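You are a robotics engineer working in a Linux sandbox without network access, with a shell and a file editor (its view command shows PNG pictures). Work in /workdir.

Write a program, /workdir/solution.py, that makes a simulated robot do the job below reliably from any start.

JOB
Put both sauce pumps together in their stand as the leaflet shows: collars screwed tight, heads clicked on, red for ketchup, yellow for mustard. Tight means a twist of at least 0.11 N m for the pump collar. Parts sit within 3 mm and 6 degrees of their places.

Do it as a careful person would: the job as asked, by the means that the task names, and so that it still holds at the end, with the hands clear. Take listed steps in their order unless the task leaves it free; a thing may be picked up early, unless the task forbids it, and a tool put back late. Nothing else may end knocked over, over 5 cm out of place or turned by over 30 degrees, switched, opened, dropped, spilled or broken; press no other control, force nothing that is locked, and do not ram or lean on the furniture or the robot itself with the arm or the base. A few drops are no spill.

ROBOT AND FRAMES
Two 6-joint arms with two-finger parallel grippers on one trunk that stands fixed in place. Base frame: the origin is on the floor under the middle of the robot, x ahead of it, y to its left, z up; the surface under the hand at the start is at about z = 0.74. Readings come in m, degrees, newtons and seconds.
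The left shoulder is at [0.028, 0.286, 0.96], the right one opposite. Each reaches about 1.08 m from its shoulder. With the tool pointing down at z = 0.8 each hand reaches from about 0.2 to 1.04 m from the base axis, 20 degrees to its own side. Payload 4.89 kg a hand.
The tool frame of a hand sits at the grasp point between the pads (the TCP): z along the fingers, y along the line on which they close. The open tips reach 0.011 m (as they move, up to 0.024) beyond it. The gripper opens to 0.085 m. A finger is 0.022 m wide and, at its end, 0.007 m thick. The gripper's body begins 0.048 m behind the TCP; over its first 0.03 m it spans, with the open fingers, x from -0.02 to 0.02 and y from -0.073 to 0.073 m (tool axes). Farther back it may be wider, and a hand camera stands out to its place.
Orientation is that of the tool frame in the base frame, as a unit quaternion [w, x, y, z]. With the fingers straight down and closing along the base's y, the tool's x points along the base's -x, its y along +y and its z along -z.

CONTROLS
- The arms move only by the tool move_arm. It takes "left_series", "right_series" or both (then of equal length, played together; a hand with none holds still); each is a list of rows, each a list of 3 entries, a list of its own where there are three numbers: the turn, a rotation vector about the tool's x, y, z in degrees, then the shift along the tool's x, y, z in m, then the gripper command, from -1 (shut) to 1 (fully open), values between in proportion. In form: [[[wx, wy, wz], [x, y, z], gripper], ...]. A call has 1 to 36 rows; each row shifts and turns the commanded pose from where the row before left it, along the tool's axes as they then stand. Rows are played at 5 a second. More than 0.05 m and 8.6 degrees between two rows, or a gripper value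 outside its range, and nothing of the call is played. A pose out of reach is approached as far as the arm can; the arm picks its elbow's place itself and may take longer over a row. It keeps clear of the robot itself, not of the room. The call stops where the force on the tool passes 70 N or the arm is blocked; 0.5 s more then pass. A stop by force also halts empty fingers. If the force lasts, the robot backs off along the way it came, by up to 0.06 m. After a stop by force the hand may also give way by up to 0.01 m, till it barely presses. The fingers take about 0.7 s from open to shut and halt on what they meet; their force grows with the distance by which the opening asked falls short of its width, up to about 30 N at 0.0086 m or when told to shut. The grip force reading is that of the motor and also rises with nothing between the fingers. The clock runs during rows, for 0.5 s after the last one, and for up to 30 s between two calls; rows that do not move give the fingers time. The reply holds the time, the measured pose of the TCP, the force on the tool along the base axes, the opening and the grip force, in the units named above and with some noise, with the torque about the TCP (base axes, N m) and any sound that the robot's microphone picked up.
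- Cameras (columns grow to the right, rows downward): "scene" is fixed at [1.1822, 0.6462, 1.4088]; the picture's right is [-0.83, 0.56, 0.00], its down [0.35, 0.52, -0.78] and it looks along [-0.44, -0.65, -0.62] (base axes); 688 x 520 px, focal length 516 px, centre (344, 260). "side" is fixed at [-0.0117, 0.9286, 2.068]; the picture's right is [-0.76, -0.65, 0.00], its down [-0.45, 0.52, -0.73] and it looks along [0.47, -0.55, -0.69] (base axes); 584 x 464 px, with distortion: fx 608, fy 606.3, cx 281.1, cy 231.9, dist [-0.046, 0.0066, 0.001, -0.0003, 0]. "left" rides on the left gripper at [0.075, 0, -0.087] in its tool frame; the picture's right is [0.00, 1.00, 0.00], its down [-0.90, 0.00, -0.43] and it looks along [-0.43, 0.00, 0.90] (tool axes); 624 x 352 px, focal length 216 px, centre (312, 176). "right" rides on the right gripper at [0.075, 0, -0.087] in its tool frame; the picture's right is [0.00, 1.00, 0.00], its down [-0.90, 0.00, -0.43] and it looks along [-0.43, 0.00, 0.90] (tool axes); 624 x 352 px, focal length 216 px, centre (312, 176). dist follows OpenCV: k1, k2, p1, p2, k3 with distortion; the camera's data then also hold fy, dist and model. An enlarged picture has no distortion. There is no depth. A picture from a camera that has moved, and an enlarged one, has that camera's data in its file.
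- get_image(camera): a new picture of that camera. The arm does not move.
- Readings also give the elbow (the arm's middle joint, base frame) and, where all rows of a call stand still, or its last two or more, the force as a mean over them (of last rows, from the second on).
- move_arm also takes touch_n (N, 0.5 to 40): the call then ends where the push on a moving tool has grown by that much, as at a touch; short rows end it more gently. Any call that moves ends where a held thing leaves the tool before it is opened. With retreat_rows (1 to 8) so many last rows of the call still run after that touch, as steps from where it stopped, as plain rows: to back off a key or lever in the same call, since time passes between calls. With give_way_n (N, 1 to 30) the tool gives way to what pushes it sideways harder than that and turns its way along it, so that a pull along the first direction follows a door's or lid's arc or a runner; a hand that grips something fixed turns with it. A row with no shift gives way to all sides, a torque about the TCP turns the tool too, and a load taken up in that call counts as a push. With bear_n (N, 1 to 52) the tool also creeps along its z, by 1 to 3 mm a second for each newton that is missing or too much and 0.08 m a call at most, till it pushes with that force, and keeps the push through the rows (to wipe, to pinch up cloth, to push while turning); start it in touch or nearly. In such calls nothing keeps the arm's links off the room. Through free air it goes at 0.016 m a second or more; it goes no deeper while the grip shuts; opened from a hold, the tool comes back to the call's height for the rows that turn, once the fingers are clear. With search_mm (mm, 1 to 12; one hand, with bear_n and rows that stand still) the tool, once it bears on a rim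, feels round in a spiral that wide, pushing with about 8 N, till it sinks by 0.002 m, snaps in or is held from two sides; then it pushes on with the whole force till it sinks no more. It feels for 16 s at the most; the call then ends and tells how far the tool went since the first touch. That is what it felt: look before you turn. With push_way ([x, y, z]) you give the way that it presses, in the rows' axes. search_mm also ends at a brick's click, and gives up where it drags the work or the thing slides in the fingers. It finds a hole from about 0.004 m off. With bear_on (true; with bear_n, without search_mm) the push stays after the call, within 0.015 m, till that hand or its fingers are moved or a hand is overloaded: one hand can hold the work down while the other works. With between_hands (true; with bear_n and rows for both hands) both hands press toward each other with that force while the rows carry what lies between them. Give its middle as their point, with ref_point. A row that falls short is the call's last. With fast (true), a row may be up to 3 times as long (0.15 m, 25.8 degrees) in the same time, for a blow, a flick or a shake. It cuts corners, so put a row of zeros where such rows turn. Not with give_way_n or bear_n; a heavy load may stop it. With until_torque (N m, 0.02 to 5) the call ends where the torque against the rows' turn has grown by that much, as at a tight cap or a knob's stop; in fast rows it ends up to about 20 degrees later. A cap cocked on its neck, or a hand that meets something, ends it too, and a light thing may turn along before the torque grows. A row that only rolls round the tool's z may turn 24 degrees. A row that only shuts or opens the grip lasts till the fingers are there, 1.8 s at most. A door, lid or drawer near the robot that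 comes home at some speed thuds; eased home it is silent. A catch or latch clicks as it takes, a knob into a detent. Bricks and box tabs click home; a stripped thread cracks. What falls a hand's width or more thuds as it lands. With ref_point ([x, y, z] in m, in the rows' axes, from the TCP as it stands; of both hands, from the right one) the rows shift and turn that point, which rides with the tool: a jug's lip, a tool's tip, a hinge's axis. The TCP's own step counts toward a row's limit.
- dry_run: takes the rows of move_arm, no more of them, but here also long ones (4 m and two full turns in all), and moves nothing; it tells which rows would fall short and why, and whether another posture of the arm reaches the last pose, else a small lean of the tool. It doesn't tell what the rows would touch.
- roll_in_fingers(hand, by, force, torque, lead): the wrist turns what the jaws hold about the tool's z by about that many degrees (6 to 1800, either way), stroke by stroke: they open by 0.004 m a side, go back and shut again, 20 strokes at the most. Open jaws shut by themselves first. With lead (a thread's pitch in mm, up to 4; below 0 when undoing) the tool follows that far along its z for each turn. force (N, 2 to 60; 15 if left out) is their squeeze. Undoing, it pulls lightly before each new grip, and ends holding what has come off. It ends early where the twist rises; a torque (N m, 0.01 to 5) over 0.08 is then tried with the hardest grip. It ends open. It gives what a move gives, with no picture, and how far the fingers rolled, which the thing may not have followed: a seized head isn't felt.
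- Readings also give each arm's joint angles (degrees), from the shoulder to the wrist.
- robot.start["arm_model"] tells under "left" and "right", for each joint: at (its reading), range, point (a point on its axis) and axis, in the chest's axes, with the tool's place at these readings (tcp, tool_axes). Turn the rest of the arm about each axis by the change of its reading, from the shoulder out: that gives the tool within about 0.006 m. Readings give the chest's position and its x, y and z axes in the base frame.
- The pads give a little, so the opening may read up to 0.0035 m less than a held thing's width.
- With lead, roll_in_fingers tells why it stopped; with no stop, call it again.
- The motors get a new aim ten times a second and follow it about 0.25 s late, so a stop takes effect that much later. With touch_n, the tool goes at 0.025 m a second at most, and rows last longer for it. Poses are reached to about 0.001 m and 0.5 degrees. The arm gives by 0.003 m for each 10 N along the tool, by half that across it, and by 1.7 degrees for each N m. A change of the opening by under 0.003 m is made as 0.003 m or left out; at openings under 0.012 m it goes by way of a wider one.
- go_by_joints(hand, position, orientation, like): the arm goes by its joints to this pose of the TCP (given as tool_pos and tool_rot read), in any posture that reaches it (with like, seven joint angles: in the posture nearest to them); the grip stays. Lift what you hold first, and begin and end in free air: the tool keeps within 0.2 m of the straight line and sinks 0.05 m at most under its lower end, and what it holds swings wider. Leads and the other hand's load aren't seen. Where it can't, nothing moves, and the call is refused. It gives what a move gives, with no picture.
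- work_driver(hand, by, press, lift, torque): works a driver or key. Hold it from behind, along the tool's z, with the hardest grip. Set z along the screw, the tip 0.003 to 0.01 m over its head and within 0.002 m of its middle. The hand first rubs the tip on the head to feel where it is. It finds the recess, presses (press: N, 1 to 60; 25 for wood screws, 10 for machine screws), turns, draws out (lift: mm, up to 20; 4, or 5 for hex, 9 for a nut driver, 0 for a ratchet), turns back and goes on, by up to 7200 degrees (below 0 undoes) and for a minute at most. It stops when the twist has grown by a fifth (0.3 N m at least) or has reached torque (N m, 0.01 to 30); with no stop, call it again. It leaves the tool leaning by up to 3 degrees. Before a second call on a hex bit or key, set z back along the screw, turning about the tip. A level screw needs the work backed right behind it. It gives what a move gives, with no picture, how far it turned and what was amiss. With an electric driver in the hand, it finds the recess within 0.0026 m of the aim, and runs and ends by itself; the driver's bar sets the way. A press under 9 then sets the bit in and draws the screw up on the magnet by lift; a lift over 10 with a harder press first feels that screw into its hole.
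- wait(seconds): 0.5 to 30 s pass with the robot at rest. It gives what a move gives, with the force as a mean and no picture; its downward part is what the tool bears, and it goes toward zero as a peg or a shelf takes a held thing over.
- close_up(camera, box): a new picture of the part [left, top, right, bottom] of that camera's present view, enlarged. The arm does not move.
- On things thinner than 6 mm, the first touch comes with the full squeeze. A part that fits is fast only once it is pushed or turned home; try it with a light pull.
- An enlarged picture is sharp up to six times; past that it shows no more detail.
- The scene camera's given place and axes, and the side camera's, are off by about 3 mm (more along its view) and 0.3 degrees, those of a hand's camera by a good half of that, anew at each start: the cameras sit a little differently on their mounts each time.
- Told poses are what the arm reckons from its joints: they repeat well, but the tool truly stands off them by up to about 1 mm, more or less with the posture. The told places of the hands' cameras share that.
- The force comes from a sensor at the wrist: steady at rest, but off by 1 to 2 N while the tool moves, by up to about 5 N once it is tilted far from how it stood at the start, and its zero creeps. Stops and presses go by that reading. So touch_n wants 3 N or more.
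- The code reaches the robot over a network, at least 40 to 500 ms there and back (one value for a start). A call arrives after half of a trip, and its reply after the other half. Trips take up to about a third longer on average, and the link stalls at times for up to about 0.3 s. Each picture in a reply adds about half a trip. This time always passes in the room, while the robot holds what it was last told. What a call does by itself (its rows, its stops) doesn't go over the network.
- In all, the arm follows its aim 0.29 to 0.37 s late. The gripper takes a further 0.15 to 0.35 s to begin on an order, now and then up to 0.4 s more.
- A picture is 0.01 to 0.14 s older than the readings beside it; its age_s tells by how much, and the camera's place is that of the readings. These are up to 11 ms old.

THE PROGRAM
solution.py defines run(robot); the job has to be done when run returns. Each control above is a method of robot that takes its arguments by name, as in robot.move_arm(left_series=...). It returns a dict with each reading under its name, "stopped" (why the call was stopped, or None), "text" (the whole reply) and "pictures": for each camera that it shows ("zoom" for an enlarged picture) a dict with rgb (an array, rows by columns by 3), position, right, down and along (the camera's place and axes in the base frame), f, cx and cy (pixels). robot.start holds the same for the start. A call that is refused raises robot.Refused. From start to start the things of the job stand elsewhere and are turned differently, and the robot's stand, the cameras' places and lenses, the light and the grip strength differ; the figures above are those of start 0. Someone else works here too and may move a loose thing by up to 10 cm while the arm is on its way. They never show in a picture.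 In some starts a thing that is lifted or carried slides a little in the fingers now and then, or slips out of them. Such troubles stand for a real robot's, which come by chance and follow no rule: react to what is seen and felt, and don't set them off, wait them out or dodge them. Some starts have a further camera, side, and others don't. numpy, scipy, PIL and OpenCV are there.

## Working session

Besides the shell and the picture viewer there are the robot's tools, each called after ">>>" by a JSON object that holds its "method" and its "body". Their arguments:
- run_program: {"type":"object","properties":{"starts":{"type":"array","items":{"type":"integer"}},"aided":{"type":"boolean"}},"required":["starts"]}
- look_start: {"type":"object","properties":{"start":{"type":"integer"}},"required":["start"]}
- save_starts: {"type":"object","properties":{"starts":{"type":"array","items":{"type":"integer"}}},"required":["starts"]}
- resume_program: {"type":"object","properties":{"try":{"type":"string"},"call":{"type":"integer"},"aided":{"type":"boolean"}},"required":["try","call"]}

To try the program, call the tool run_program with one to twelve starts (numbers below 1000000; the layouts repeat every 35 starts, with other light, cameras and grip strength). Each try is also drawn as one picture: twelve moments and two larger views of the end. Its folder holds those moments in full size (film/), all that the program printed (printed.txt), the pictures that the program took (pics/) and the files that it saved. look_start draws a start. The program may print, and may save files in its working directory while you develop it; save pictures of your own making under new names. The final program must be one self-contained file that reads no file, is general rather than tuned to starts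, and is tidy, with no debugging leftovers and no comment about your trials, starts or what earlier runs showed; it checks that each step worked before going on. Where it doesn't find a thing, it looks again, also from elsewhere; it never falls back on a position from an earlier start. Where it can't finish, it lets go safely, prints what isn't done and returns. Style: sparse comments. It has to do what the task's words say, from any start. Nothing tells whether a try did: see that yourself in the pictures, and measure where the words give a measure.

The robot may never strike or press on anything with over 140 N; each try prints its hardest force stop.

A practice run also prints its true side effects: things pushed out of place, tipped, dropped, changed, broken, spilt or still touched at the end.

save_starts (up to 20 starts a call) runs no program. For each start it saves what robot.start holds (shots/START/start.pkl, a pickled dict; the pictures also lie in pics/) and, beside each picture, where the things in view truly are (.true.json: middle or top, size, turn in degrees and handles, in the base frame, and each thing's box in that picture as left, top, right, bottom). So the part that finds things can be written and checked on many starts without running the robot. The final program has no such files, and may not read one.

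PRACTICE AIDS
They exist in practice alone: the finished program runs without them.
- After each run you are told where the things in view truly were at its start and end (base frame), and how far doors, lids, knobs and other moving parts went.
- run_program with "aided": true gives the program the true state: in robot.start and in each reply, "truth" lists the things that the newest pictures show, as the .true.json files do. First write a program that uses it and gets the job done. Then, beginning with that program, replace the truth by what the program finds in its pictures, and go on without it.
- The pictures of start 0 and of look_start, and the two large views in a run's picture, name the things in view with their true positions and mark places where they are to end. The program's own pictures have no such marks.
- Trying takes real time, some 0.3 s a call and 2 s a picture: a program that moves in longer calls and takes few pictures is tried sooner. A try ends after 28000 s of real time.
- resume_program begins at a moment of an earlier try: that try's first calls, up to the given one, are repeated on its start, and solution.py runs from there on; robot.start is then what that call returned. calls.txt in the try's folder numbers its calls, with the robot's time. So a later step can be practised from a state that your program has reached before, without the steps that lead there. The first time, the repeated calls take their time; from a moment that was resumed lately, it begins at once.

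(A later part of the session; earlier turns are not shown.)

```bash
cd /workdir; cat src/c_shapes.py src/e_find.py
```

```text
# ---------------------------------------------------------------- shapes (given in mm)

class Tube:
    def __init__(self, inner, outer, z0, z1, T=np.eye(4)):
        self.inner, self.outer, self.half = inner * MM, outer * MM, (z1 - z0) * MM / 2
        self.T = T @ pose((0, 0, (z0 + z1) * MM / 2))
        self.reach = np.hypot(self.outer, self.half)

    def distance(self, p):
        r = np.hypot(p[..., 0], p[..., 1])
        a = np.maximum(r - self.outer, self.inner - r) if self.inner else r - self.outer
        b = np.abs(p[..., 2]) - self.half
        return np.hypot(np.maximum(a, 0), np.maximum(b, 0)) + np.minimum(np.maximum(a, b), 0)

    def blocks(self, p, way, slack):
        ends = (np.array([[-1], [1]]) * (self.half - slack) - p[:, 2]) / (way[:, 2] + 1e-12)
        t0, t1 = np.maximum(ends.min(0), 0), np.minimum(ends.max(0), 1)
        nearest = -dot(p[:, :2], way[:, :2]) / (dot(way[:, :2], way[:, :2]) + 1e-12)
        t = np.stack([t0, t1, np.clip(nearest, t0, t1)])
        r = np.hypot(p[:, 0] + t * way[:, 0], p[:, 1] + t * way[:, 1])
        hollow = self.inner + slack if self.inner else 0
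        return (t0 < t1) & (r.min(0) < self.outer - slack) & (r.max(0) > hollow)

    def skin(self, step):
        heights = np.linspace(-self.half, self.half, int(np.ceil(2 * self.half / step)) + 1)
        return apply(self.T, np.vstack([around(self.outer, z, int(6 * self.outer / step) + 6) for z in heights]))


class Ball:
    def __init__(self, radius):
        self.reach = radius

    def distance(self, p):
        return np.linalg.norm(p, axis=-1) - self.reach


class Box:
    def __init__(self, x, y, z, T=np.eye(4)):
        low, high = np.sort(np.array([x, y, z]) * MM).T
        self.half = (high - low) / 2
        self.T = T @ pose((low + high) / 2)
        self.reach = np.linalg.norm(self.half)

    def distance(self, p):
        q = np.abs(p) - self.half
        return np.linalg.norm(np.maximum(q, 0), axis=-1) + np.minimum(q.max(-1), 0)

    def blocks(self, p, way, slack):
        ends = (np.array([-1, 1])[:, None, None] * (self.half - slack) - p) / (way + 1e-12)
        return np.maximum(ends.min(0).max(1), 0) < np.minimum(ends.max(0).min(1), 1)

    def skin(self, step):
        axes = [np.linspace(-h, h, int(np.ceil(2 * h / step)) + 1) for h in self.half]
        p = np.stack(np.meshgrid(*axes), -1).reshape(-1, 3)
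        return apply(self.T, p[self.distance(p) > -1e-9])


# An edge sample is a row: point, tangent, radius, weight. With a radius it stands for the outline of a
# round body about that point, which depends on where the camera is.

def edges(points, tangents, radius=0.0, weight=1.0):
    out = np.zeros((len(points), 8))
    out[:, :3], out[:, 3:6], out[:, 6], out[:, 7] = points * MM, unit(tangents), radius * MM, weight
    return out


def outline(points, tangents, radius, weight=1.0):
    return np.vstack([edges(points, tangents, radius * side, weight) for side in (1, -1)])


def circle(r, z, weight=1.0, x=0.0, y=0.0):
    n = int(np.clip(2.5 * r, 20, 64))
    a = np.arange(n) * 360 / n
    return edges(r * heading(a) + (x, y, z), heading(a + 90), 0, weight * r * 2.5 / n)


def stroke(a, b, radius=0.0, weight=1.0, step=2.5):
    a, b = np.array(a, float), np.array(b, float)
    n = max(2, int(np.linalg.norm(b - a) / step))
    points = a + (b - a) * (np.arange(n)[:, None] + 0.5) / n
    if np.any(radius):
        return outline(points, b - a, np.linspace(*np.broadcast_to(radius, 2), n), weight)
    return edges(points, b - a, 0, weight)


def wall(radius, z0, z1, weight=1.0):
    return stroke((0, 0, z0), (0, 0, z1), radius, weight)


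def polygon(corners, weight=1.0, step=2.5):
    return np.vstack([stroke(a, b, 0, weight, step) for a, b in zip(corners, np.roll(corners, 1, 0))])


def rectangle(x, y, z, weight=1.0, step=8.0):
    return polygon(np.array([(x, y, z), (-x, y, z), (-x, -y, z), (x, -y, z)]), weight, step)


def hexagon(z):
    return 22.5 * heading(30 + 60 * np.arange(6)) + (0, 0, z)


def coil():
    turns = np.linspace(0, 8, 153)
    points = 9.15 * heading(360 * turns) + np.outer(np.interp(turns, (0, 0.9, 7.1, 8), (0.8, 2, 48, 49.2)), UP)
    return outline(points, np.gradient(points, axis=0), 0.85, 0.5)


def sphere(r):
    k = np.arange(24)
    z = (k + 0.5) / 24
    return outline(np.tile((0.0, 0.0, r), (24, 1)), np.sqrt(1 - z * z)[:, None] * heading(137.5 * k) + np.outer(z, UP), r)


class Shape:
    """Solids, edges, and patches of surface: (the looks that a patch may have, the share expected, its points)."""

    def __init__(self, solids, lines, height, *patches):
        self.solids, self.edges, self.height = solids, np.vstack(lines), height * MM
        self.patches = [(looks.split(), share, np.vstack(points) * MM) for looks, share, *points in patches]


def around(r, z, n=8, x=0):
    return r * heading(np.arange(n) * 360 / n) + (x, 0, z)


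def board(side):
    rings = [(-20.5, -69.5, 11.5, 14.7, 16), (-20.5, 0.5, 12, 15.3, 23), (-20.5, 75.5, 16, 19.3, 26), (-95.5, -74.5, 4.5, 8, 15)]
    solids = [Tube(inner, outer, 8, top, pose((x * MM, side * y * MM, 0))) for x, y, inner, outer, top in rings]
    rims = [circle(r, top, 1, x, side * y) for x, y, inner, outer, top in rings for r in (inner, outer)]
    return Shape([Box((-139.5, 139.5), (-121.5, 121.5), (0, 8)), *solids], [rectangle(139.5, 121.5, 8, 2), *rims], 8,
                 ('blue green', 0.5, around(100, 8, 12)))


def leaflet():
    page = frame((0, 0, 0), (-np.sqrt(3), 0, 1), -EY)
    lines = [((-w, h, 0), (w, h, 0)) for w, h in ((211, 1), (201, 9), (201, 97))]
    lines += [((x, 9, 0), (x, 97, 0)) for x in (-211, -201, -101.5, 49.5, 201, 211)]
    lines = [stroke(*apply(page, np.array(ends)), step=8) for ends in lines]
    lines.append(polygon(apply(page, np.array([(59.5, 12, 0), (193.5, 12, 0), (193.5, 80, 0), (59.5, 80, 0)])), 2, 8))
    lines += [polygon(apply(page, around(26, 0, 12, x) + 46 * EY), 1, 7) for x in (93.5, 158.5)]
    spots = [(colour, 0.4, apply(page, around(4, 0, 4, x) + 46 * EY)) for colour, x in (('red', 93.5), ('yellow', 158.5))]
    return Shape([Box((-215, 215), (0, 310), (-100, 0), page)], lines, 0, *spots)


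SPOUT = frame((0, 0, 14.5 * MM), EX, UP)
WELLS = {'red': -60, 'yellow': 60}
SHAPES = {
    'jar': Shape([Tube(40.5, 44, 0, 85), Tube(0, 44, 0, 3)],
                 [circle(44, 85), circle(40.5, 85), circle(44, 1, 0.5), circle(40.5, 3, 0.3), wall(44, 2, 84, 0.7)], 85),
    'cover': Shape([Tube(14.8, 40, 0, 6), Tube(14.8, 46, 6, 10), Tube(14.8, 21.5, 10, 22)],
                   [circle(45.85, 10), circle(45.9, 6.4, 0.5), circle(21.4, 22), circle(21.5, 10.4, 0.7),
                    circle(16.5, 22), wall(21.45, 11, 21, 0.5)], 22),
    'barrel': Shape([Tube(0, 14.3, 0, 85), Tube(11, 14.3, 94, 106),
                     *(Box((-19.5, 19.5), (-11.25, 11.25), (85, 94), spin(way)) for way in (0, 60, 120))],
                    [circle(14, 106), circle(12.25, 106), circle(14.3, 1, 0.7), circle(14.3, 24, 0.3), wall(14.3, 2, 84, 0.8),
                     wall(14.5, 95, 105, 0.5), polygon(hexagon(94)), polygon(hexagon(85), 0.7),
                     *(stroke(a, b, 0, 0.7) for a, b in zip(hexagon(85), hexagon(94)))], 106),
    'ball': Shape([Tube(0, 7, 2, 14)], [sphere(8), circle(5.8, 11, 2)], 16, ('glitter', 1, around(5, 8), around(2, 8, 3))),
    'spring': Shape([Tube(8.4, 10, 0, 50)], [coil()], 50, ('glitter', 1, *(around(7, z, 4) for z in range(1, 50, 6)))),
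    'plunger': Shape([Tube(0, 10.5, 0, 14), Tube(0, 5, 14, 78)],
                     [circle(10.5, 14), circle(10.5, 1), wall(10.5, 2, 13), wall(5, 15, 76), circle(5, 77), circle(4, 78)], 78,
                     ('dark', 0.4, around(10.5, 7), around(8, 14))),
    'collar': Shape([Tube(5.7, 19.5, 0, 17)], [circle(19.6, 17), circle(19.6, 0), wall(19.8, 1, 16), circle(7.2, 17)], 17,
                    ('dark', 0.4, around(13, 17), around(19.5, 8))),
    'head': Shape([Tube(0, 15, 0, 14), Tube(0, 16.9, 14, 22), Tube(0, 4.25, 15, 44, SPOUT)],
                  [outline(around(15.4, 20.5, 40), heading(np.arange(40) * 9 + 90), 1.5),
                   circle(15, 0), wall(15, 1, 10), wall((15, 16.9), 10, 20),
                   stroke((17, 0, 14.5), (34, 0, 14.5), 4.25, 1.5), stroke((35, 0, 14), (43, 0, 8.5), 4.25, 1.5)], 22,
                  ('red yellow', 0.5, around(10, 22), around(15, 6), [(x, 0, 18.7) for x in (22, 27, 32)])),
    'stand': Shape([Box((-122, 122), (-64, 64), (0, 8)),
                    *(Tube(inner, 49.4, 8, top, pose((x * MM, 0, 0))) for x in WELLS.values() for inner, top in ((0, 42), (45.3, 47.7), (47.3, 50)))],
                   [rectangle(121.4, 63.3, 7.7, 1.5), *(stroke((x, 0, 15), (x, 0, 43), 49.5) for x in WELLS.values()),
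                    *(circle(r, z, 1, x) for x in WELLS.values() for r, z in ((45.3, 47.7), (47.3, 50), (48.9, 50), (49.5, 44.3), (49.5, 14.1)))], 50,
                   *((colour, 0.1, around(49.9, 26, 24, x), around(49.9, 33, 24, x)) for colour, x in WELLS.items())),
    'left board': board(1), 'right board': board(-1), 'leaflet': leaflet(),
}


def gripper_boxes(gap):
    tip, half = fingertip(gap) / MM, gap / MM / 2
    boxes = []
    for s in (1, -1):
        boxes += [Box((-11, 11), (s * half, s * (half + 7.5)), (tip - 38, tip - 2)),
                  Box((-9, 9), (s * half, s * (half + 7.5)), (tip - 2, tip)),
                  Box((-7, 7), (s * (half + 7.5), s * (half + 13)), (tip - 40, tip - 6)),
                  Box((-14, 14), (s * half, s * (half + 32)), (tip - 56, tip - 38))]
    wide = max(half + 33, 66)
    return boxes + [Box((-20, 20), (-wide, wide), (-100, tip - 56)), Box((-38, 38), (-38, 38), (-145, -98)),
                    Box((-56, -20), (-18, 18), (-127, -82)), Box((20, 101), (-22, 22), (-125, -84))]


def finger_boxes(gap):
    """What the hand's own camera sees of the gripper."""
    boxes, tip, half = gripper_boxes(gap), fingertip(gap) / MM, gap / MM / 2
    links = [Box((-20, 20), (s * min(half - 1, 12), s * max(half + 33, 66)), (-100, tip - 56)) for s in (1, -1)]
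    return boxes[:8] + links + [Box((-20, 20), (-20, 20), (-100, -70))]


class Thing:
    def __init__(self, kind, T, colour=None, shape=None):
        self.kind, self.T, self.colour = kind, T, colour
        self.shape = shape or SHAPES[kind]
        self.score = 0.0

    @property
    def axis(self):
        return self.T[:3, 2]

    @property
    def middle(self):
        return at(self.T, z=self.shape.height / 2)

    def solids(self):
        return [(self.T @ s.T, s) for s in self.shape.solids]


def pads(gap):
    """The outline of the finger pads as the hand's own camera sees it."""
    tip, lines = fingertip(gap) / MM, []
    for side in (1, -1):
        inner, outer = side * gap / MM / 2, side * (gap / MM / 2 + 6.4)
        lines += [stroke((9.9, inner, tip - 0.9), (9.9, outer, tip - 0.9), weight=2, step=0.7),
                  stroke((7, inner, tip), (-7, inner, tip), step=1),
                  stroke((-11, inner, tip - 4), (-11, inner, tip - 30), step=1),
                  stroke((11, outer, tip - 4), (11, outer, tip - 12), step=1)]
    return Shape([], lines, 0)


# ---------------------------------------------------------------- finding things on the table

def rests(tilt, step=360, spins=(0,), first=0, last=360):
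    """Orientations with the axis at a tilt, for all ways round."""
    return [spin(way) @ pose(turn=EY * tilt) @ spin(own) for way in range(first, last, step) for own in spins]


BOARD_TOP = TABLE + 0.008
RESTS = {
    'left board': [rests(0, 3)], 'right board': [rests(0, 3)], 'stand': [rests(0, 3, last=180), rests(0, 3, first=180)],
    'leaflet': [rests(0, 1, first=way, last=way + 90) for way in range(-45, 315, 90)],
    'jar': [rests(0), rests(9, 36)],
    'cover': [rests(0), rests(6, 45)],
    'barrel': [rests(0, 15, last=60), rests(86, 5, (0, 30), last=180), rests(86, 5, (0, 30), first=180)],
    'ball': [rests(0)],
    'spring': [rests(0, 90), rests(90, 10, (0, 90, 180, 270), last=180)],
    'plunger': [rests(0), rests(95, 6), rests(86, 6)],
    'collar': [rests(0), rests(18, 45)],
    'head': [rests(0, 15), rests(22, 60, range(0, 360, 24)), rests(82, 12, (-74, 74))],
}
FLOORS = ('left board', 'right board', 'stand')
FLAT = (*FLOORS, 'leaflet')


def lowest(thing):
    rows = thing.shape.edges
    upward = (rows[:, 3:6] @ thing.T[:3, :3].T)[:, 2]
    return (apply(thing.T, rows[:, :3])[:, 2] - np.abs(rows[:, 6]) * np.sqrt(1 - np.minimum(upward ** 2, 1))).min()


def body(thing):
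    return np.vstack([apply(thing.T, solid.skin(0.02)) for solid in thing.shape.solids])


def solids_of(things):
    return [solid for thing in things for solid in thing.solids()]


def distance(points, solids, limit=0.03):
    """Signed distance from points to the nearest solid; what is beyond the limit counts as the limit."""
    flat = points.reshape(-1, 3)
    out = np.full(len(flat), limit)
    low, high = flat.min(0), flat.max(0)
    for T, solid in solids:
        if np.linalg.norm(T[:3, 3] - np.clip(T[:3, 3], low, high)) < solid.reach + limit:
            local = (flat - T[:3, 3]) @ T[:3, :3]
            near = np.flatnonzero(np.einsum('ij,ij->i', local, local) < (solid.reach + limit) ** 2)
            out[near] = np.minimum(out[near], solid.distance(local[near]))
    return out.reshape(points.shape[:-1])


def looks(points, views, others):
    """Which part of some points on a surface shows red, yellow, blue, green or dark, or glitters as small steel does."""
    found = [np.zeros((1, 4))]
    for view in views:
        uv = view.project(points)[0]
        uv = uv[None, view.shows(uv) & ~view.hidden(points, others, 0.001) & ~view.hidden(points, view.hand, -0.001)]
        if uv.size:
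            energy = sample(view.tensor, uv)[0] @ (1, 0, 1)
            found.append(np.c_[cv2.cvtColor(sample(view.rgb, uv), cv2.COLOR_RGB2HSV)[0], energy / (energy + view.noise ** 2)])
    hue, saturation, value, busy = np.vstack(found).T
    vivid = saturation * value > 12 + 0.2 * value
    out = {name: np.mean(vivid & (np.abs(wrap(hue - middle)) < width))
           for name, middle, width in (('red', 357, 22), ('yellow', 48, 22), ('blue', 212, 28), ('green', 145, 32))}
    return {**out, 'dark': np.mean(~vivid & (value < 130)), 'glitter': (busy.mean() / 0.75) ** 2}


def judge(thing, views, others):
    """The edge score, lowered where the surface looks wrong or little of the thing was seen."""
    score = thing.score * thing.seen / (thing.seen + 0.15)
    for names, expected, points in thing.shape.patches:
        shiny = names == ['glitter']
        share = looks(apply(thing.T, points), views, others if shiny else others + thing.solids())
        thing.colour = max(names, key=share.get)
        score *= np.clip(share[thing.colour] / expected, 0.25, 2 if shiny else 1)
    return score


def leeway(thing):
    """How far a roughly known pose of a resting thing may be off."""
    if thing.kind in FLAT:
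        return freedom((0.003, 0.003, 0.0005), (0, 0, 2))
    return freedom((0.002, 0.002, 0.0007), (1, 1, 5)) if thing.axis[2] > 0.999 else freedom(0.002, 5)


def refit(thing, views, spread, others, slides, stride=1):
    """Long parts also match, less well, when slid or spun along themselves: tries those poses too."""
    steps = np.arange(-5, 6) if slides else np.zeros(1)
    if thing.kind == 'spring':
        moves = [(0.00185 * k, 90 * k) for k in steps] if slides else [(0, turn) for turn in range(0, 360, 45)]
    elif thing.kind in ('barrel', 'plunger'):
        moves = [(0.0025 * k, turn) for k in steps[::2] for turn in ((0, 20, 40) if thing.kind == 'barrel' else (0,))]
    else:
        return thing
    tries = [Thing(thing.kind, thing.T @ pose(UP * slide, UP * turn)) for slide, turn in [(0, 0)] + moves]
    thing.T = max(tries, key=lambda t: judge(fit(t, views, spread * 0.5, others, 0, stride, 1), views, others)).T
    return fit(thing, views, spread, others, 600)


class Search:
    """Casts the picture edges of all views onto level planes, where edges that lie in a plane add up."""
    CELL, RISE, PAD = 0.002, 0.004, 130

    def __init__(self, views, low, high):
        self.views, self.low = views, np.array(low)
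        self.cells = np.ceil((np.array(high) - low) / self.CELL).astype(int)
        self.rays = [self.edge_rays(view) for view in views]
        self.planes = {}
        above = {'rgb': np.zeros((400, 400, 3)), 'position': UP * 10, 'along': -UP, 'right': EX, 'f': 4000, 'cx': 200, 'cy': 200}
        self.above = View(above, np.zeros(3), 0.085)
        self.above.hand = []

    @staticmethod
    def edge_rays(view):
        xx, xy, yy = np.moveaxis(view.tensor, -1, 0)
        turn, energy = 0.5 * np.arctan2(2 * xy, xx - yy), np.hypot(2 * xy, xx - yy)
        normal = np.dstack([np.cos(turn), np.sin(turn)])
        uv = np.dstack(np.meshgrid(*map(np.arange, view.size))).astype(np.float32)
        strength = energy / (energy + view.noise ** 2 + 0.1 * cv2.dilate(energy, np.ones((7, 7))))
        keep = (energy >= sample(energy, uv + normal)) & (energy > sample(energy, uv - normal)) & (strength > 0.35)
        rays = np.c_[(uv[keep] - view.centre) / view.f, np.ones(keep.sum())] @ view.axes
        across = np.cross(rays, np.c_[-normal[keep][:, 1], normal[keep][:, 0]] @ view.axes[:2])
        rays = rays / -np.minimum(rays[:, 2:], -0.2)
        weight = strength[keep] * np.exp(2j * np.arctan2(across[:, 1], across[:, 0])) / view.f
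        keep = ~view.hidden(view.eye + rays * (view.eye[2] - TABLE), view.hand, -0.002)
        return rays[keep], weight[keep]

    def explain(self, thing):
        """Takes the edges of a known thing out of the search."""
        solids = thing.solids()[1 if thing.kind in FLOORS else 0:]
        for i, (view, (rays, weight)) in enumerate(zip(self.views, self.rays)):
            keep = ~view.hidden(view.eye + rays * (view.eye[2] - TABLE), solids, -0.0012)
            self.rays[i] = rays[keep], weight[keep]
        self.planes = {}

    def plane(self, level):
        if level not in self.planes:
            size = self.cells + 2 * self.PAD
            field, cover = np.zeros(size.prod(), complex), np.zeros(size, np.float32)
            for view, (rays, weight) in zip(self.views, self.rays):
                drop = view.eye[2] - TABLE - level * self.RISE
                cell = np.rint(((view.eye + rays * drop)[:, :2] - self.low) / self.CELL).astype(int) + self.PAD
                keep = np.all((cell >= 0) & (cell < size), 1)
                np.add.at(field, cell[keep] @ (size[1], 1), weight[keep] * drop / self.CELL)
                corners = np.c_[(np.array([(0, 0), (1, 0), (1, 1), (0, 1)]) * view.size - view.centre) / view.f, np.ones(4)] @ view.axes
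                corners = ((view.eye + corners * drop / -np.minimum(corners[:, 2:], -0.2))[:, :2] - self.low) / self.CELL
                cover += cv2.fillConvexPoly(np.zeros(size, np.uint8), np.int32(corners[:, ::-1] + self.PAD), 1)
            field = cv2.GaussianBlur(np.float32(np.dstack([field.real, field.imag]).reshape(*size, 2)), (0, 0), 0.75)
            field *= (2 / (cover + 0.7))[..., None]
            field *= 100 / np.maximum(np.hypot(field[..., 0], field[..., 1]), 1)[..., None]
            turns = np.arange(8) * np.pi / 4
            self.planes[level] = [np.int8(field[..., 0] * np.cos(a) + field[..., 1] * np.sin(a)) for a in turns]
        return self.planes[level]

    def match(self, thing):
        """The coarse score of a thing, as it is posed over the origin, for every cell."""
        points, _, _, across, weight = contour(thing, self.above)
        cells = np.rint(points[:, :2] / self.CELL).astype(int) + self.PAD
        levels = np.rint((points[:, 2] - TABLE) / self.RISE).astype(int)
        turns = np.rint(bearing(across) / 22.5).astype(int) % 8
        total = np.zeros(self.cells, np.int16)
        picks = np.searchsorted(np.cumsum(weight), (np.arange(64) + 0.5) / 64 * weight.sum())
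        for k in picks:
            (i, j), (n, m) = cells[k], self.cells
            total += self.plane(levels[k])[turns[k]][i:i + n, j:j + m]
        return total

    def guesses(self, kind, count, boards):
        """The most likely poses of a kind of thing, for each way in which it may rest."""
        grid = self.low + self.CELL * np.moveaxis(np.indices(self.cells), 0, -1)
        off_board = np.full(self.cells, 1.0)
        for board in boards:
            local = (grid - board.T[:2, 3]) @ board.T[:2, :2]
            off_board = np.minimum(off_board, (np.abs(local) - board.shape.solids[0].half[:2]).max(-1))
        out = []
        for family in RESTS[kind]:
            best, which, poses = np.zeros(self.cells, np.int16), np.zeros(self.cells, np.int16), []
            slack = 0.004 if family[0][2, 2] > 0.999 else 0.03
            floors = [(TABLE, True)] if kind in FLAT else [(TABLE, off_board > -slack), (BOARD_TOP, off_board < slack)]
            for turn in family:
                thing = Thing(kind, turn)
                resting = shifted(turn, -thing.middle * (1, 1, 0) - UP * (0 if kind in FLAT else lowest(thing)))
                for floor, allowed in floors:
                    poses.append(shifted(resting, UP * floor))
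                    total = self.match(Thing(kind, poses[-1])) * allowed
                    which[total > best] = len(poses) - 1
                    np.maximum(best, total, out=best)
            peaks = np.argwhere((best == cv2.dilate(best, np.ones((7, 7)))) & (best > 500))
            for i, j in peaks[np.argsort(-best[tuple(peaks.T)])[:count]]:
                out.append(Thing(kind, shifted(poses[which[i, j]], (*grid[i, j], 0))))
        return out

    def confirms(self, thing, others):
        """Whether a known thing is still at its place."""
        trial = fit(Thing(thing.kind, thing.T), self.views, leeway(thing), others, 100, 2, 2)
        there = judge(trial, self.views, others) > max(0.15, 0.65 * thing.score * (thing.kind not in FLAT))
        thing.T = trial.T if there else thing.T
        return there

    def find(self, kind, count, known, credible):
        """Up to so many things of a kind that keep out of the known ones and of each other."""
        others, found = solids_of(known), []
        guesses = self.guesses(kind, count + (1 if kind in FLAT else 3), [t for t in known if t.kind in FLOORS])
        guesses.sort(key=lambda t: -judge(fit(t, self.views, leeway(t), others, 100, 2, 2), self.views, others))
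        for thing in guesses[:count + 3]:
            thing.score = judge(refit(thing, self.views, leeway(thing), others, thing.axis[2] < 0.7, 2), self.views, others)
        self.tried = guesses[:count + 3]
        for thing in sorted(guesses[:count + 3], key=lambda t: -t.score):
            body = apply(thing.T, thing.shape.edges[:, :3])
            apart = all(np.linalg.norm(thing.middle - t.middle) > 0.016 for t in found)
            inside = np.mean(distance(body, others + solids_of(found)) < -0.002)
            if len(found) < count and thing.score > 0.15 and apart and inside < 0.1 and credible(thing):
                found.append(thing)
        for thing in found:
            self.explain(thing)
        return found
```

```bash
cd /workdir; cat src/f_plan.py
```

```text
# ---------------------------------------------------------------- keeping clear

ROOM_SIDE = 0.8
FLOOR_CREDIT = 0.005    # the fingers may come this much nearer to a floor than to other things
BALL_AT = np.r_[0.3:1:5j, 2:3:10j, 3.33:5:6j, 5.33:6:3j]
BALL_RADII = np.interp(BALL_AT, (0, 2, 2.3, 2.9, 3, 5, 5.5), (0.065, 0.068, 0.05, 0.048, 0.056, 0.058, 0.045))
BALL_WEIGHTS = np.maximum(1 - np.abs(BALL_AT[:, None] - np.arange(7)), 0)


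def arm_balls(hand, T):
    """The middles of balls that cover the arm at these tool poses."""
    corners = arm_at(hand, joints_for(hand, T)[0])[1]
    upper = corners[..., :2, :] + corners[..., 3:4, :] - corners[..., 2:3, :]
    return BALL_WEIGHTS @ np.concatenate([upper, corners[..., 1:, :]], -2)


def hand_solids(T, gap):
    return [(T @ solid.T, solid) for solid in gripper_boxes(gap) + [Tube(0, 42, -290, -145)]]


def arm_solids(hand, T, gap):
    return hand_solids(T, gap) + [(pose(p), Ball(r)) for p, r in zip(arm_balls(hand, T), BALL_RADII)]


@lru_cache(None)
def hand_skin(gap_mm, step):
    return np.vstack([box.skin(step if k < 8 else 1.7 * step) for k, box in enumerate(gripper_boxes(gap_mm * MM))])


def skin(gap, step=0.006):
    return hand_skin(round(gap / MM), step)


def clearance(hand, poses, points, solids, side=ROOM_SIDE, floor=TABLE - FLOOR_CREDIT):
    """For each tool pose, how near the arm and some points that ride with the tool come to anything."""
    out = []
    for p, radii, limit in ((apply(poses, points), 0, 0.03), (arm_balls(hand, poses), BALL_RADII, 0.1)):
        room = np.minimum(p[..., 2] - floor, side - np.abs(p[..., 1]))
        out.append((np.minimum(distance(p, solids, limit), room) - radii).min(-1))
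    return np.minimum(*out)


def sweep(T, way, steps):
    return np.array([shifted(T, way * s) for s in steps])


def joint_line(hand, A, B, step=0.045, turn=8.0):
    """Tool poses on the way from A to B that is straight in the joints, without A."""
    first, last = joints_for(hand, A)[0], joints_for(hand, B)[0]
    share = np.linspace(0, 1, 61)
    fine = arm_at(hand, first + np.outer(share, last - first))[0]
    turns = np.degrees(Rotation.from_matrix(np.swapaxes(fine[:-1, :3, :3], 1, 2) @ fine[1:, :3, :3]).magnitude())
    effort = np.r_[0, np.cumsum(np.maximum(np.linalg.norm(np.diff(fine[:, :3, 3], axis=0), axis=1) / step, turns / turn) + 1e-9)]
    share = np.interp(np.linspace(0, effort[-1], int(effort[-1]) + 2)[1:], effort, share)
    return arm_at(hand, first + np.outer(share, last - first))[0]


def raised(hand, T, rise):
    """A pose higher by so much, drawn in toward the shoulder where it would be out of reach."""
    inward = unit((shoulder(hand) - T[:3, 3]) * (1, 1, 0))
    poses = sweep(shifted(T, UP * rise), inward, np.arange(0, 0.3, 0.01))
    within = np.flatnonzero(joints_for(hand, poses)[1] > 0)
    return poses[within[0]] if len(within) else None


def strain(hand, *poses):
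    """A cost for poses near the ends of the joints' ranges; infinite beyond them."""
    margin = np.min([joints_for(hand, T)[1] for T in poses], 0)
    return np.where(margin > 0, np.maximum(1 - margin / 15, 0) ** 2 * 1.5, np.inf)


def travel(hand, A, B):
    return np.abs(joints_for(hand, A)[0] - joints_for(hand, B)[0]).max(-1) / 360


def cheapest(costs, extra, patience=60):
    """The best of some options, where each has a known cost and a further one that is slow to work out."""
    best, which, misses = np.inf, None, 0
    for k in np.argsort(costs):
        if not costs[k] < best - 0.05 or misses > patience:
            break
        total = costs[k] + extra(k)
        misses += best < np.inf
        if total < best:
            best, which = total, k
    return best, which


# ---------------------------------------------------------------- grasps and seats

# Where a part may be gripped: its width there, that stretch of its axis, the lowest that a finger may reach, the leans
# of the tool, the step round the axis, and the grip's place off the axis, along and across the way the fingers close.
Zone = namedtuple('Zone', 'width bottom top lowest leans step along aside', defaults=(0, (), 15, 0, 0))
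ZONES = {
    'jar': [Zone(4.6, 50, 85, 60, (0, 10, 20), along=r) for r in (42.25, -42.25)],
    'cover': [Zone(43, 10.5, 22, 11.5, (0, 10, 20, 30))],
    'barrel': [Zone(39, 85, 94, 74, (0, 15, 30, 45), 60), Zone(28.6, 5, 84, 38, (45, 55, 65, 75, 87))],
    'ball': [Zone(16, 4, 12, -3, (0, 10, 20, 30), aside=aside) for aside in (0, 4, -4)],
    'spring': [Zone(20, 2, 50, 21, (0, 15, 30, 45, 55, 65, 75, 90))],
    'plunger': [Zone(10, 25, 78, 28, (0, 15, 30, 45, 55, 65, 75, 85, 95)), Zone(21, 1, 14)],
    'collar': [Zone(39, 1, 17, 1.5, (0, 10, 20, 30, 45))],
    'head': [Zone(33.6, 12, 22, 4.5, (0, 10, 20, 30, 45, 60, 75))],
}
LYING = {'barrel': 86, 'spring': 90, 'plunger': 94}
# In the leaflet's order: what a part goes onto, its height there, the height of the mouth that it enters,
# and the height that the fingers must stay above.
SEATS = {
    'jar': ('stand', 8, 50, 50), 'cover': ('jar', 79, 85, 85), 'barrel': ('cover', -63, 22, 22),
    'ball': ('barrel', 5, 106, 106), 'spring': ('barrel', 23, 106, 106), 'plunger': ('barrel', 73, 106, 106),
    'collar': ('barrel', 100.5, 151, 94), 'head': ('plunger', 67, 78, 40),
}
HOVER, ABOVE_MOUTH, BACK_OFF = 0.07, 0.014, 0.06
# The holding hand takes the cover's boss and the barrel's hexagon together. Heights are over the cover's foot.
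HOLD_LEAN, HOLD_HEIGHT, HOLD_BACK, HOLD_AWAY, HOLD_OPENING = 79, 0.0248, 0.0125, 0.08, 0.062
TURN_HEIGHT, TURN_AWAY, TURN_OPENING = 0.066, 0.055, 0.05


def finger_low(G, width):
    """The height on a part that the fingers reach down to, for a tool pose in the part's frame."""
    return apply(G, np.array([(x, 0, fingertip(width)) for x in (-0.011, 0.011)]))[..., 2].min(-1)


def drop_for(kind, G, width):
    _, seat, _, ledge = SEATS[kind]
    return np.maximum((ledge + 1.5 - seat) * MM - finger_low(G, width), 0)


@lru_cache(None)
def grips_for(kind, direct):
    """Ways to hold a part, but for the turn about its axis: the tool's pose, the width, a cost and the step.

    Direct ones let the part be put on its pump; the others only serve to move it.
    """
    out = []
    for zone in ZONES[kind]:
        width, length, stretch = zone.width * MM, zone.top - zone.bottom, np.arange(zone.bottom + 0.25, zone.top, 0.5)
        leans, lows = zone.leans, np.arange(zone.lowest, zone.top - 4, 1.5 if length < 20 else 5)
        if not direct:
            leans, lows = range(0, 181, 15), np.arange(zone.bottom - 10, zone.top, 4 if length < 20 else 9)
        for lean in sorted({sign * lean for lean in leans for sign in (1, -1)}):
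            c, s = np.cos(np.radians(lean)), np.sin(np.radians(lean))
            for reach in (2, 4, 6, 9) if lean % 180 else (6,):
                for height in lows + reach * c + 11 * abs(s):
                    across, depth = (stretch - height) * s, reach + (stretch - height) * c
                    touched = depth[(np.abs(across) < 9.5) & (depth > 1) & (depth < 30)]
                    contact = min(0.5 * len(touched) / min(length, 18), 1)
                    if contact > 0.35:
                        G = frame(np.array([zone.along, 0, height]) * MM, (0, s, -c), np.array([0, c, s]))
                        G = G @ pose((zone.aside * MM, 0, reach * MM - fingertip(width)))
                        cost = 3 * (1 - contact) ** 2 + 1.5 * max(1 - touched.max() / 18, 0) + abs(zone.aside) / 10
                        out.append((G, width, cost + direct * (abs(lean) / 40 + drop_for(kind, G, width) / 0.04), zone.step))
    if kind == 'plunger' and not direct:
        for reach in (0.002, 0.0035, 0.006):
            out += [(frame(UP * 0.039, EX, x) @ pose(UP * (reach - fingertip(0.078))), 0.078, 4 - 100 * reach, 15) for x in (EY, -EY)]
    return out


class Pump:
    def __init__(self, colour):
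        self.colour, self.parts, self.tight = colour, {}, False

    def built(self):
        return [part for kind, part in self.parts.items() if kind != 'stand']

    def bears(self, thing):
        return np.linalg.norm((thing.middle - self.seat('jar')[:3, 3])[:2]) < 0.05

    def seat(self, kind, height=None):
        """The upright pose at a height on the thing that this kind of part goes onto, turned as the spout should be."""
        base, seat = self.parts[SEATS[kind][0]], SEATS[kind][1] if height is None else height
        point = at(base.T, WELLS[self.colour] * MM if kind == 'jar' else 0, 0, SEATS[kind][2] * MM)
        if kind == 'collar':
            point = at(base.T, z=0.106)
        level = base.T[2, 3] + seat * MM
        return frame((*point[:2], level), UP, -self.parts['stand'].T[:3, 1])

    def mouth(self, kind):
        if kind == 'collar':
            return shifted(self.seat(kind), at(self.parts['plunger'].T, z=0.078) - self.seat(kind)[:3, 3])
        return self.seat(kind, SEATS[kind][2])


class Hand:
    def __init__(self, name, T):
        self.name, self.aim, self.gap, self.grip = name, T, OPEN, 1.0
        self.held = self.hold = self.width = None
        self.bias, self.mount_error, self.calm = np.zeros(6), np.zeros(3), 1

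    def ask(self, opening):
        self.gap, self.grip = opening, min(2 * opening / OPEN - 1, 1.0)

    def skin(self, step):
        points = [skin(self.gap, step)]
        if self.held:
            points += [apply(inverse(self.hold), solid.skin(step)) for solid in self.held.shape.solids]
        return np.vstack(points)


class Placing:
    """The tool's poses for putting a part, held with the grip G, through a mouth to its seat."""

    def __init__(self, seat, mouth, G, opening, drop=0.0):
        self.opening, self.drop = opening, drop
        self.final, self.entry = shifted(seat @ G, UP * drop), mouth @ G
        self.hover = shifted(self.entry, UP * ABOVE_MOUTH)
        self.away = self.final @ pose(-UP * BACK_OFF)


class Grasp:
    def __init__(self, hand, T, width, opening, lift):
        self.hand, self.T, self.width, self.opening = hand, T, width, opening
        self.hover, self.lifted = T @ pose(-UP * HOVER), shifted(T, UP * lift)


class Scene:
    """What is known to stand where, and plans for the arms among it."""

    def __init__(self, hands):
        self.hands, self.things = hands, []

    def obstacles(self, *without, sunk=FLOOR_CREDIT):
        out = []
        for thing in self.things:
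            if thing not in without and all(thing is not hand.held for hand in self.hands.values()):
                solids = thing.solids()
                if thing.kind in FLOORS:
                    solids[0] = shifted(solids[0][0], -UP * sunk), solids[0][1]
                out += solids
        return out

    def floor_room(self, points):
        """For sets of points, how far they stay above the table and off the boards, whose edges may be a little off."""
        floors = [(thing.solids()[0][0], thing.shape.solids[0].half / MM + (1.5, 1.5, 0)) for thing in self.things if thing.kind in FLOORS]
        solids = [(T, Box(*zip(-half, half))) for T, half in floors]
        return np.minimum(distance(points, solids, 0.002), points[..., 2] - TABLE).min(-1)

    def other(self, hand):
        return self.hands[OTHER[hand.name]]

    def other_arm(self, hand):
        other = self.other(hand)
        return arm_solids(other.name, other.aim, other.gap) + (other.held.solids() if other.held else [])

    def route(self, hand, goal):
        """Tool poses on a free way to the goal, over the tops of the loose parts."""
        solids, points, name = self.obstacles() + self.other_arm(hand), hand.skin(0.012), hand.name
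        ends = np.array([hand.aim, goal])
        slack = clearance(name, ends, points, solids, ROOM_SIDE + 0.03)

        @lru_cache(None)
        def free(i, j):
            poses = joint_line(name, stops[i], stops[j], 0.025, 6)
            off = np.linalg.norm(apply(poses, points[::40])[:, None] - apply(ends, points[::40]), axis=-1).max(-1)
            needed = np.minimum((slack + 0.1 * off).min(1) - 0.004, 0.015)
            return np.all(clearance(name, poses, points, solids, ROOM_SIDE + 0.03) > needed)

        stops = list(ends)
        if close(*ends, 0.04, 25) and free(0, 1):
            return [*joint_line(name, *ends), goal]
        lows = apply(ends, points)[..., 2].min(1)
        for extra in (0, 0.05, 0.11, 0.2):
            stops += [raised(name, T, max(TABLE + 0.135 - low, 0) + extra) for T, low in zip(ends, lows)]
        rng = np.random.default_rng(1)
        middles = rng.uniform((-35, -15, 50, 80, 60, -90), (35, 25, 115, 150, 120, 90), (40, 6))
        stops += list(arm_at(name, middles)[0])
        ways = [(0, i, *via, j, 1) for i in range(2, 10, 2) for j in range(3, 10, 2) for via in [(), *zip(range(10, 50))]
                if stops[i] is not None and stops[j] is not None]
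        joints = [None if T is None else joints_for(name, T)[0] for T in stops]
        ways.sort(key=lambda way: 60 * len(way) + sum(np.linalg.norm(joints[i] - joints[j]) for i, j in zip(way, way[1:])))
        for way in ways:
            legs = list(zip(way, way[1:]))
            if all(free(*leg) for leg in legs[::-1]):
                legs = [(stops[i], stops[j]) for i, j in legs if not close(stops[i], stops[j], 1e-4, 0.01)]
                return [T for A, B in legs for T in (*joint_line(name, A, B), B)]
        raise Trouble(f'the {name} arm has no free way')

    def placing(self, hand, part, G, width, pump):
        """The cost of the best way to put a part, held like this, on a pump or else on a board, and that way."""
        name, kind, solids = hand.name, part.kind, self.obstacles(part)
        opening, drop, neighbours = min(max(width + 0.012, 0.056 * (kind == 'barrel')), OPEN), 0.0, solids
        if pump:
            turns = spin([0] if kind == 'head' else np.arange(0, 360, 15) - bearing(pump.seat(kind)[:3, :3] @ G[:3, 1]))
            seats, mouths, costs, drop = pump.seat(kind) @ turns, pump.mouth(kind) @ turns, 0, drop_for(kind, G, width)
            neighbours = self.obstacles(part, *pump.parts.values())
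        else:
            seats, costs = self.free_spots(part, G, width)
            mouths = shifted(seats, UP * 0.019)
        every = Placing(seats, mouths, G, opening, drop)
        costs = costs + strain(name, every.final, every.hover, every.away) + np.abs(joints_for(name, every.final)[0][:, 5]) / 300
        if hand.held:
            near = pump and np.linalg.norm((hand.aim - every.hover[0])[:3, 3]) < 0.12
            costs += travel(name, hand.aim, every.hover) * (8 if near else 0.5)

        def crowding(k):
            way = Placing(seats[k], mouths[k], G, opening, drop)
            wide = clearance(name, np.array([way.final, way.hover, way.away]), skin(opening, 0.012), neighbours).min()
            tight = min(clearance(name, np.array([way.final, way.entry, way.hover]), skin(width), solids).min(),
                        clearance(name, sweep(way.final, -way.final[:3, 2], (0, 0.02, BACK_OFF)), skin(opening), solids).min())
            return np.inf if tight < 0.0003 or wide < 0.005 else max(1 - wide / 0.02, 0)

        cost, k = cheapest(costs, crowding, 6)
        return cost, None if k is None else Placing(seats[k], mouths[k], G, opening, drop)

    def free_spots(self, part, G, width):
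        """Poses in which a part, held like this, may be stood or laid on a board, and their costs."""
        grid = np.array([(x, y, 0.008) for x in np.linspace(-0.08, 0.08, 5) for y in np.linspace(-0.06, 0.06, 3)])
        spots = np.vstack([apply(thing.T, grid) for thing in self.things if thing.kind in FLOORS[:2]] or [grid])
        room = distance(spots[:, None] + np.outer((0.01, 0.04, 0.08), UP), self.obstacles(part, sunk=1), 0.12).min(1)
        turns, seats, costs = [np.eye(4)], [], []
        if part.kind in LYING:
            turns.append(min(rests(LYING[part.kind], 360, range(0, 360, 10)), key=lambda T: (T @ G)[2, 2]))
        for lying, turn in enumerate(turns):
            thing = Thing(part.kind, turn)
            turn = shifted(turn, -thing.middle * (1, 1, 0) - UP * lowest(thing))
            fits = apply(turn @ G, skin(width))[:, 2].min() > 0 and (room > np.abs(body(Thing(part.kind, turn))[:, :2]).max() + 0.008)
            seats += [shifted(spin(np.arange(0, 360, 30)) @ turn, spot) for spot in spots]
            costs += [np.where(fits, 4 * (1 - room / 0.12) + lying, np.inf).repeat(12)]
        return np.vstack(seats), np.concatenate(costs)

    def grasp(self, part, hands, pump, lift=0.05, refused=()):
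        """The best grasp of a part that is to go on a pump, or else on a board, if there is any."""
        grips, solids = grips_for(part.kind, pump is not None), self.obstacles(part)
        upright = part.axis[2] > 0.998
        first = bearing(part.T[:3, :3].T @ (EX if upright else UP))
        options = [(i, turn + first * (step < 60)) for i, (*_, step) in enumerate(grips)
                   for turn in np.arange(0, 360, step if upright or step == 60 else step / 2)]
        index, turns = (np.array(column) for column in zip(*options))
        poses = part.T @ spin(turns) @ np.array([grip[0] for grip in grips])[index]
        widths, costs = (np.array([grip[k] for grip in grips])[index] for k in (1, 2))
        slant = angle(poses[:, :3, 2], -UP)
        costs = np.where(slant < 90, costs + slant / 60 + 10 * np.maximum(slant / 50 - 1, 0), np.inf)
        for width in set(widths):
            for points, test in ((skin(width, 1), lambda p: self.floor_room(p) > 0.0013),
                                 (skin(min(width + 0.008, OPEN), 0.03), lambda p: distance(p, solids, 0.002).min(1) > 0)):
                some = np.flatnonzero((widths == width) & (costs < np.inf))
                for chunk in np.array_split(some, len(some) // 2000 + 1) if len(some) else []:
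                    costs[chunk[~test(apply(poses[chunk], points))]] = np.inf
        keep = np.flatnonzero(costs < np.inf)
        options = [(hand, k) for hand in hands for k in keep]
        totals = [costs[keep] + strain(hand.name, poses[keep], poses[keep] @ pose(-UP * HOVER), shifted(poses[keep], UP * lift))
                  + 0.8 * np.clip(0.5 - 4 * SIDE[hand.name] * part.T[1, 3], 0, 3)
                  + travel(hand.name, hand.aim, poses[keep] @ pose(-UP * HOVER)) * (1 if len(hands) > 1 else 6) for hand in hands]
        onward, found = {}, {}

        def crowding(n):
            hand, k = options[n]
            T, width, key = poses[k], widths[k], (hand.name, index[k], turns[k] if part.kind == 'head' else 0)
            if onward.get(key) == np.inf or any(close(T, R, 0.01, 12) for R in refused):
                return np.inf
            if distance(apply(T, skin(width + 0.002)), part.solids()).min() < -0.0005:
                return np.inf
            way_in, best = sweep(T, -T[:3, 2], (0, 0.01, 0.022, 0.035, 0.05, HOVER)), np.inf
            for opening in np.minimum(width + np.array([0.016, 0.008]), OPEN):
                fingers = apply(T, np.vstack([skin(width, 0.004), skin(opening, 0.004)]))
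                if self.floor_room(fingers) > 0.0013 and distance(apply(way_in, skin(opening)), part.solids()).min() > 0.002:
                    room = clearance(hand.name, way_in, skin(opening), solids).min()
                    cost = 2.5 * max(1 - room / 0.006, 0) + 0.5 * (opening < width + 0.01)
                    if room > 0 and cost < best:
                        best, found[n] = cost, Grasp(hand, T, width, opening, lift)
                    if best < 0.5:
                        break
            if best == np.inf or clearance(hand.name, sweep(T, UP, np.linspace(0, lift, 5)), skin(width), solids).min() < 0:
                return np.inf
            if key not in onward:
                onward[key] = self.placing(hand, part, inverse(part.T) @ T, width, pump)[0]
            return best + onward[key]

        return found.get(cheapest(np.concatenate(totals), crowding)[1])

    def viewpoint(self, hand, points, reach, heights, square_to=np.zeros(3), avoid=(), screens=()):
        """A free pose from which the hand's camera sees the points, from about that far and at one of these elevations."""
        target, solids, other_arm, name = points.mean(0), self.obstacles(), self.other_arm(hand), hand.name
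        shade = solids_of([t for t in self.things if t.kind in ('leaflet', 'jar', 'barrel', 'cover') and t is not self.other(hand).held])
        grid = np.meshgrid(np.arange(0, 360, 20), heights, (-0.6, 0, 0.6), np.arange(0, 360, 30), (1, 0.75, 1.3))
        way, height, side, roll, scale = (values.ravel() for values in grid)
        back = heading(way) * np.cos(np.radians(height))[:, None] + np.outer(np.sin(np.radians(height)), UP)
        in_camera = frame(np.zeros(3), np.c_[side, np.full(len(side), -0.3), np.ones(len(side))], EX)
        poses = frame(target + reach * scale[:, None] * back, -back, heading(way + 90)) @ spin(roll) @ inverse(MOUNT @ in_camera)
        costs = strain(name, poses) + 2 * travel(name, hand.aim, poses) + angle(poses[:, :3, 2], -UP) / 90 + (scale != 1)
        costs += 5 * (np.abs(heading(way) @ unit(square_to * (1, 1, 0))) - 0.4) ** 2 + (height - heights[0]) ** 2 / 1000

        @lru_cache(None)
        def unseen(*eye):
            return np.mean(blocked(points, np.array(eye), shade + list(screens), 0.001))

        def trouble(k):
            hidden = unseen(*at(poses[k] @ MOUNT).round(4))
            if hidden > 0.7 or clearance(name, poses[k], hand.skin(0.012), solids) < 0.025:
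                return np.inf
            if clearance(name, poses[k], hand.skin(0.02), avoid) < 0.025:
                return np.inf
            return 4 * hidden + 2 * (clearance(name, poses[k], hand.skin(0.02), other_arm) < 0.025)

        k = cheapest(costs, trouble, 150)[1]
        if k is None:
            raise Trouble(f'the {name} camera has no view')
        return poses[k]

    def wrench(self, pump):
        """Which hand holds the barrel from the side and where, and the poses for a stroke of the other on the collar."""
        axis, ways = pump.parts['cover'].T[:3, 3], np.arange(0, 360, 10)
        level = heading(ways) * np.sin(np.radians(HOLD_LEAN)) - UP * np.cos(np.radians(HOLD_LEAN))
        holds = frame(axis + UP * HOLD_HEIGHT - level * HOLD_BACK, level, -UP)
        options = [(hand, T) for hand in self.hands.values() for T in holds]
        costs = [strain(hand.name, T, T @ pose(-UP * HOLD_AWAY)) + travel(hand.name, hand.aim, T) for hand, T in options]
        solids, strokes = self.obstacles(*pump.built()), {}

        def crowding(k):
            holder, hold = options[k]
            room = clearance(holder.name, sweep(hold, -hold[:3, 2], (0, 0.04, HOLD_AWAY)), skin(HOLD_OPENING), solids).min()
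            if room < 0.003:
                return np.inf
            name = OTHER[holder.name]
            middle = frame(axis + UP * TURN_HEIGHT, -UP, -EX)
            rolls = middle @ spin(SIDE[name] * joints_for(name, middle)[0][5] + np.arange(-160, 161, 8))
            arm, above = arm_solids(holder.name, hold, 0.044), shifted(rolls, UP * TURN_AWAY)
            free = np.isfinite(strain(name, rolls, above))
            for poses in (rolls, above):
                free &= clearance(name, poses, skin(TURN_OPENING, 0.012), solids + arm[12:]) > 0.012
                free &= clearance(name, poses, skin(TURN_OPENING, 0.012), arm[8:12]) > 0.002
            stroke = max(np.split(np.arange(len(free)), np.flatnonzero(~free)), key=len)[1:32]
            strokes[k] = rolls[stroke]
            return np.inf if len(stroke) < 9 else 2 * max(1 - room / 0.02, 0) + 20 / len(stroke) - 0.64

        k = cheapest(np.array(costs), crowding)[1]
        if k is None:
            raise Trouble('no room for two hands at the pump')
        return *options[k], strokes[k]
```

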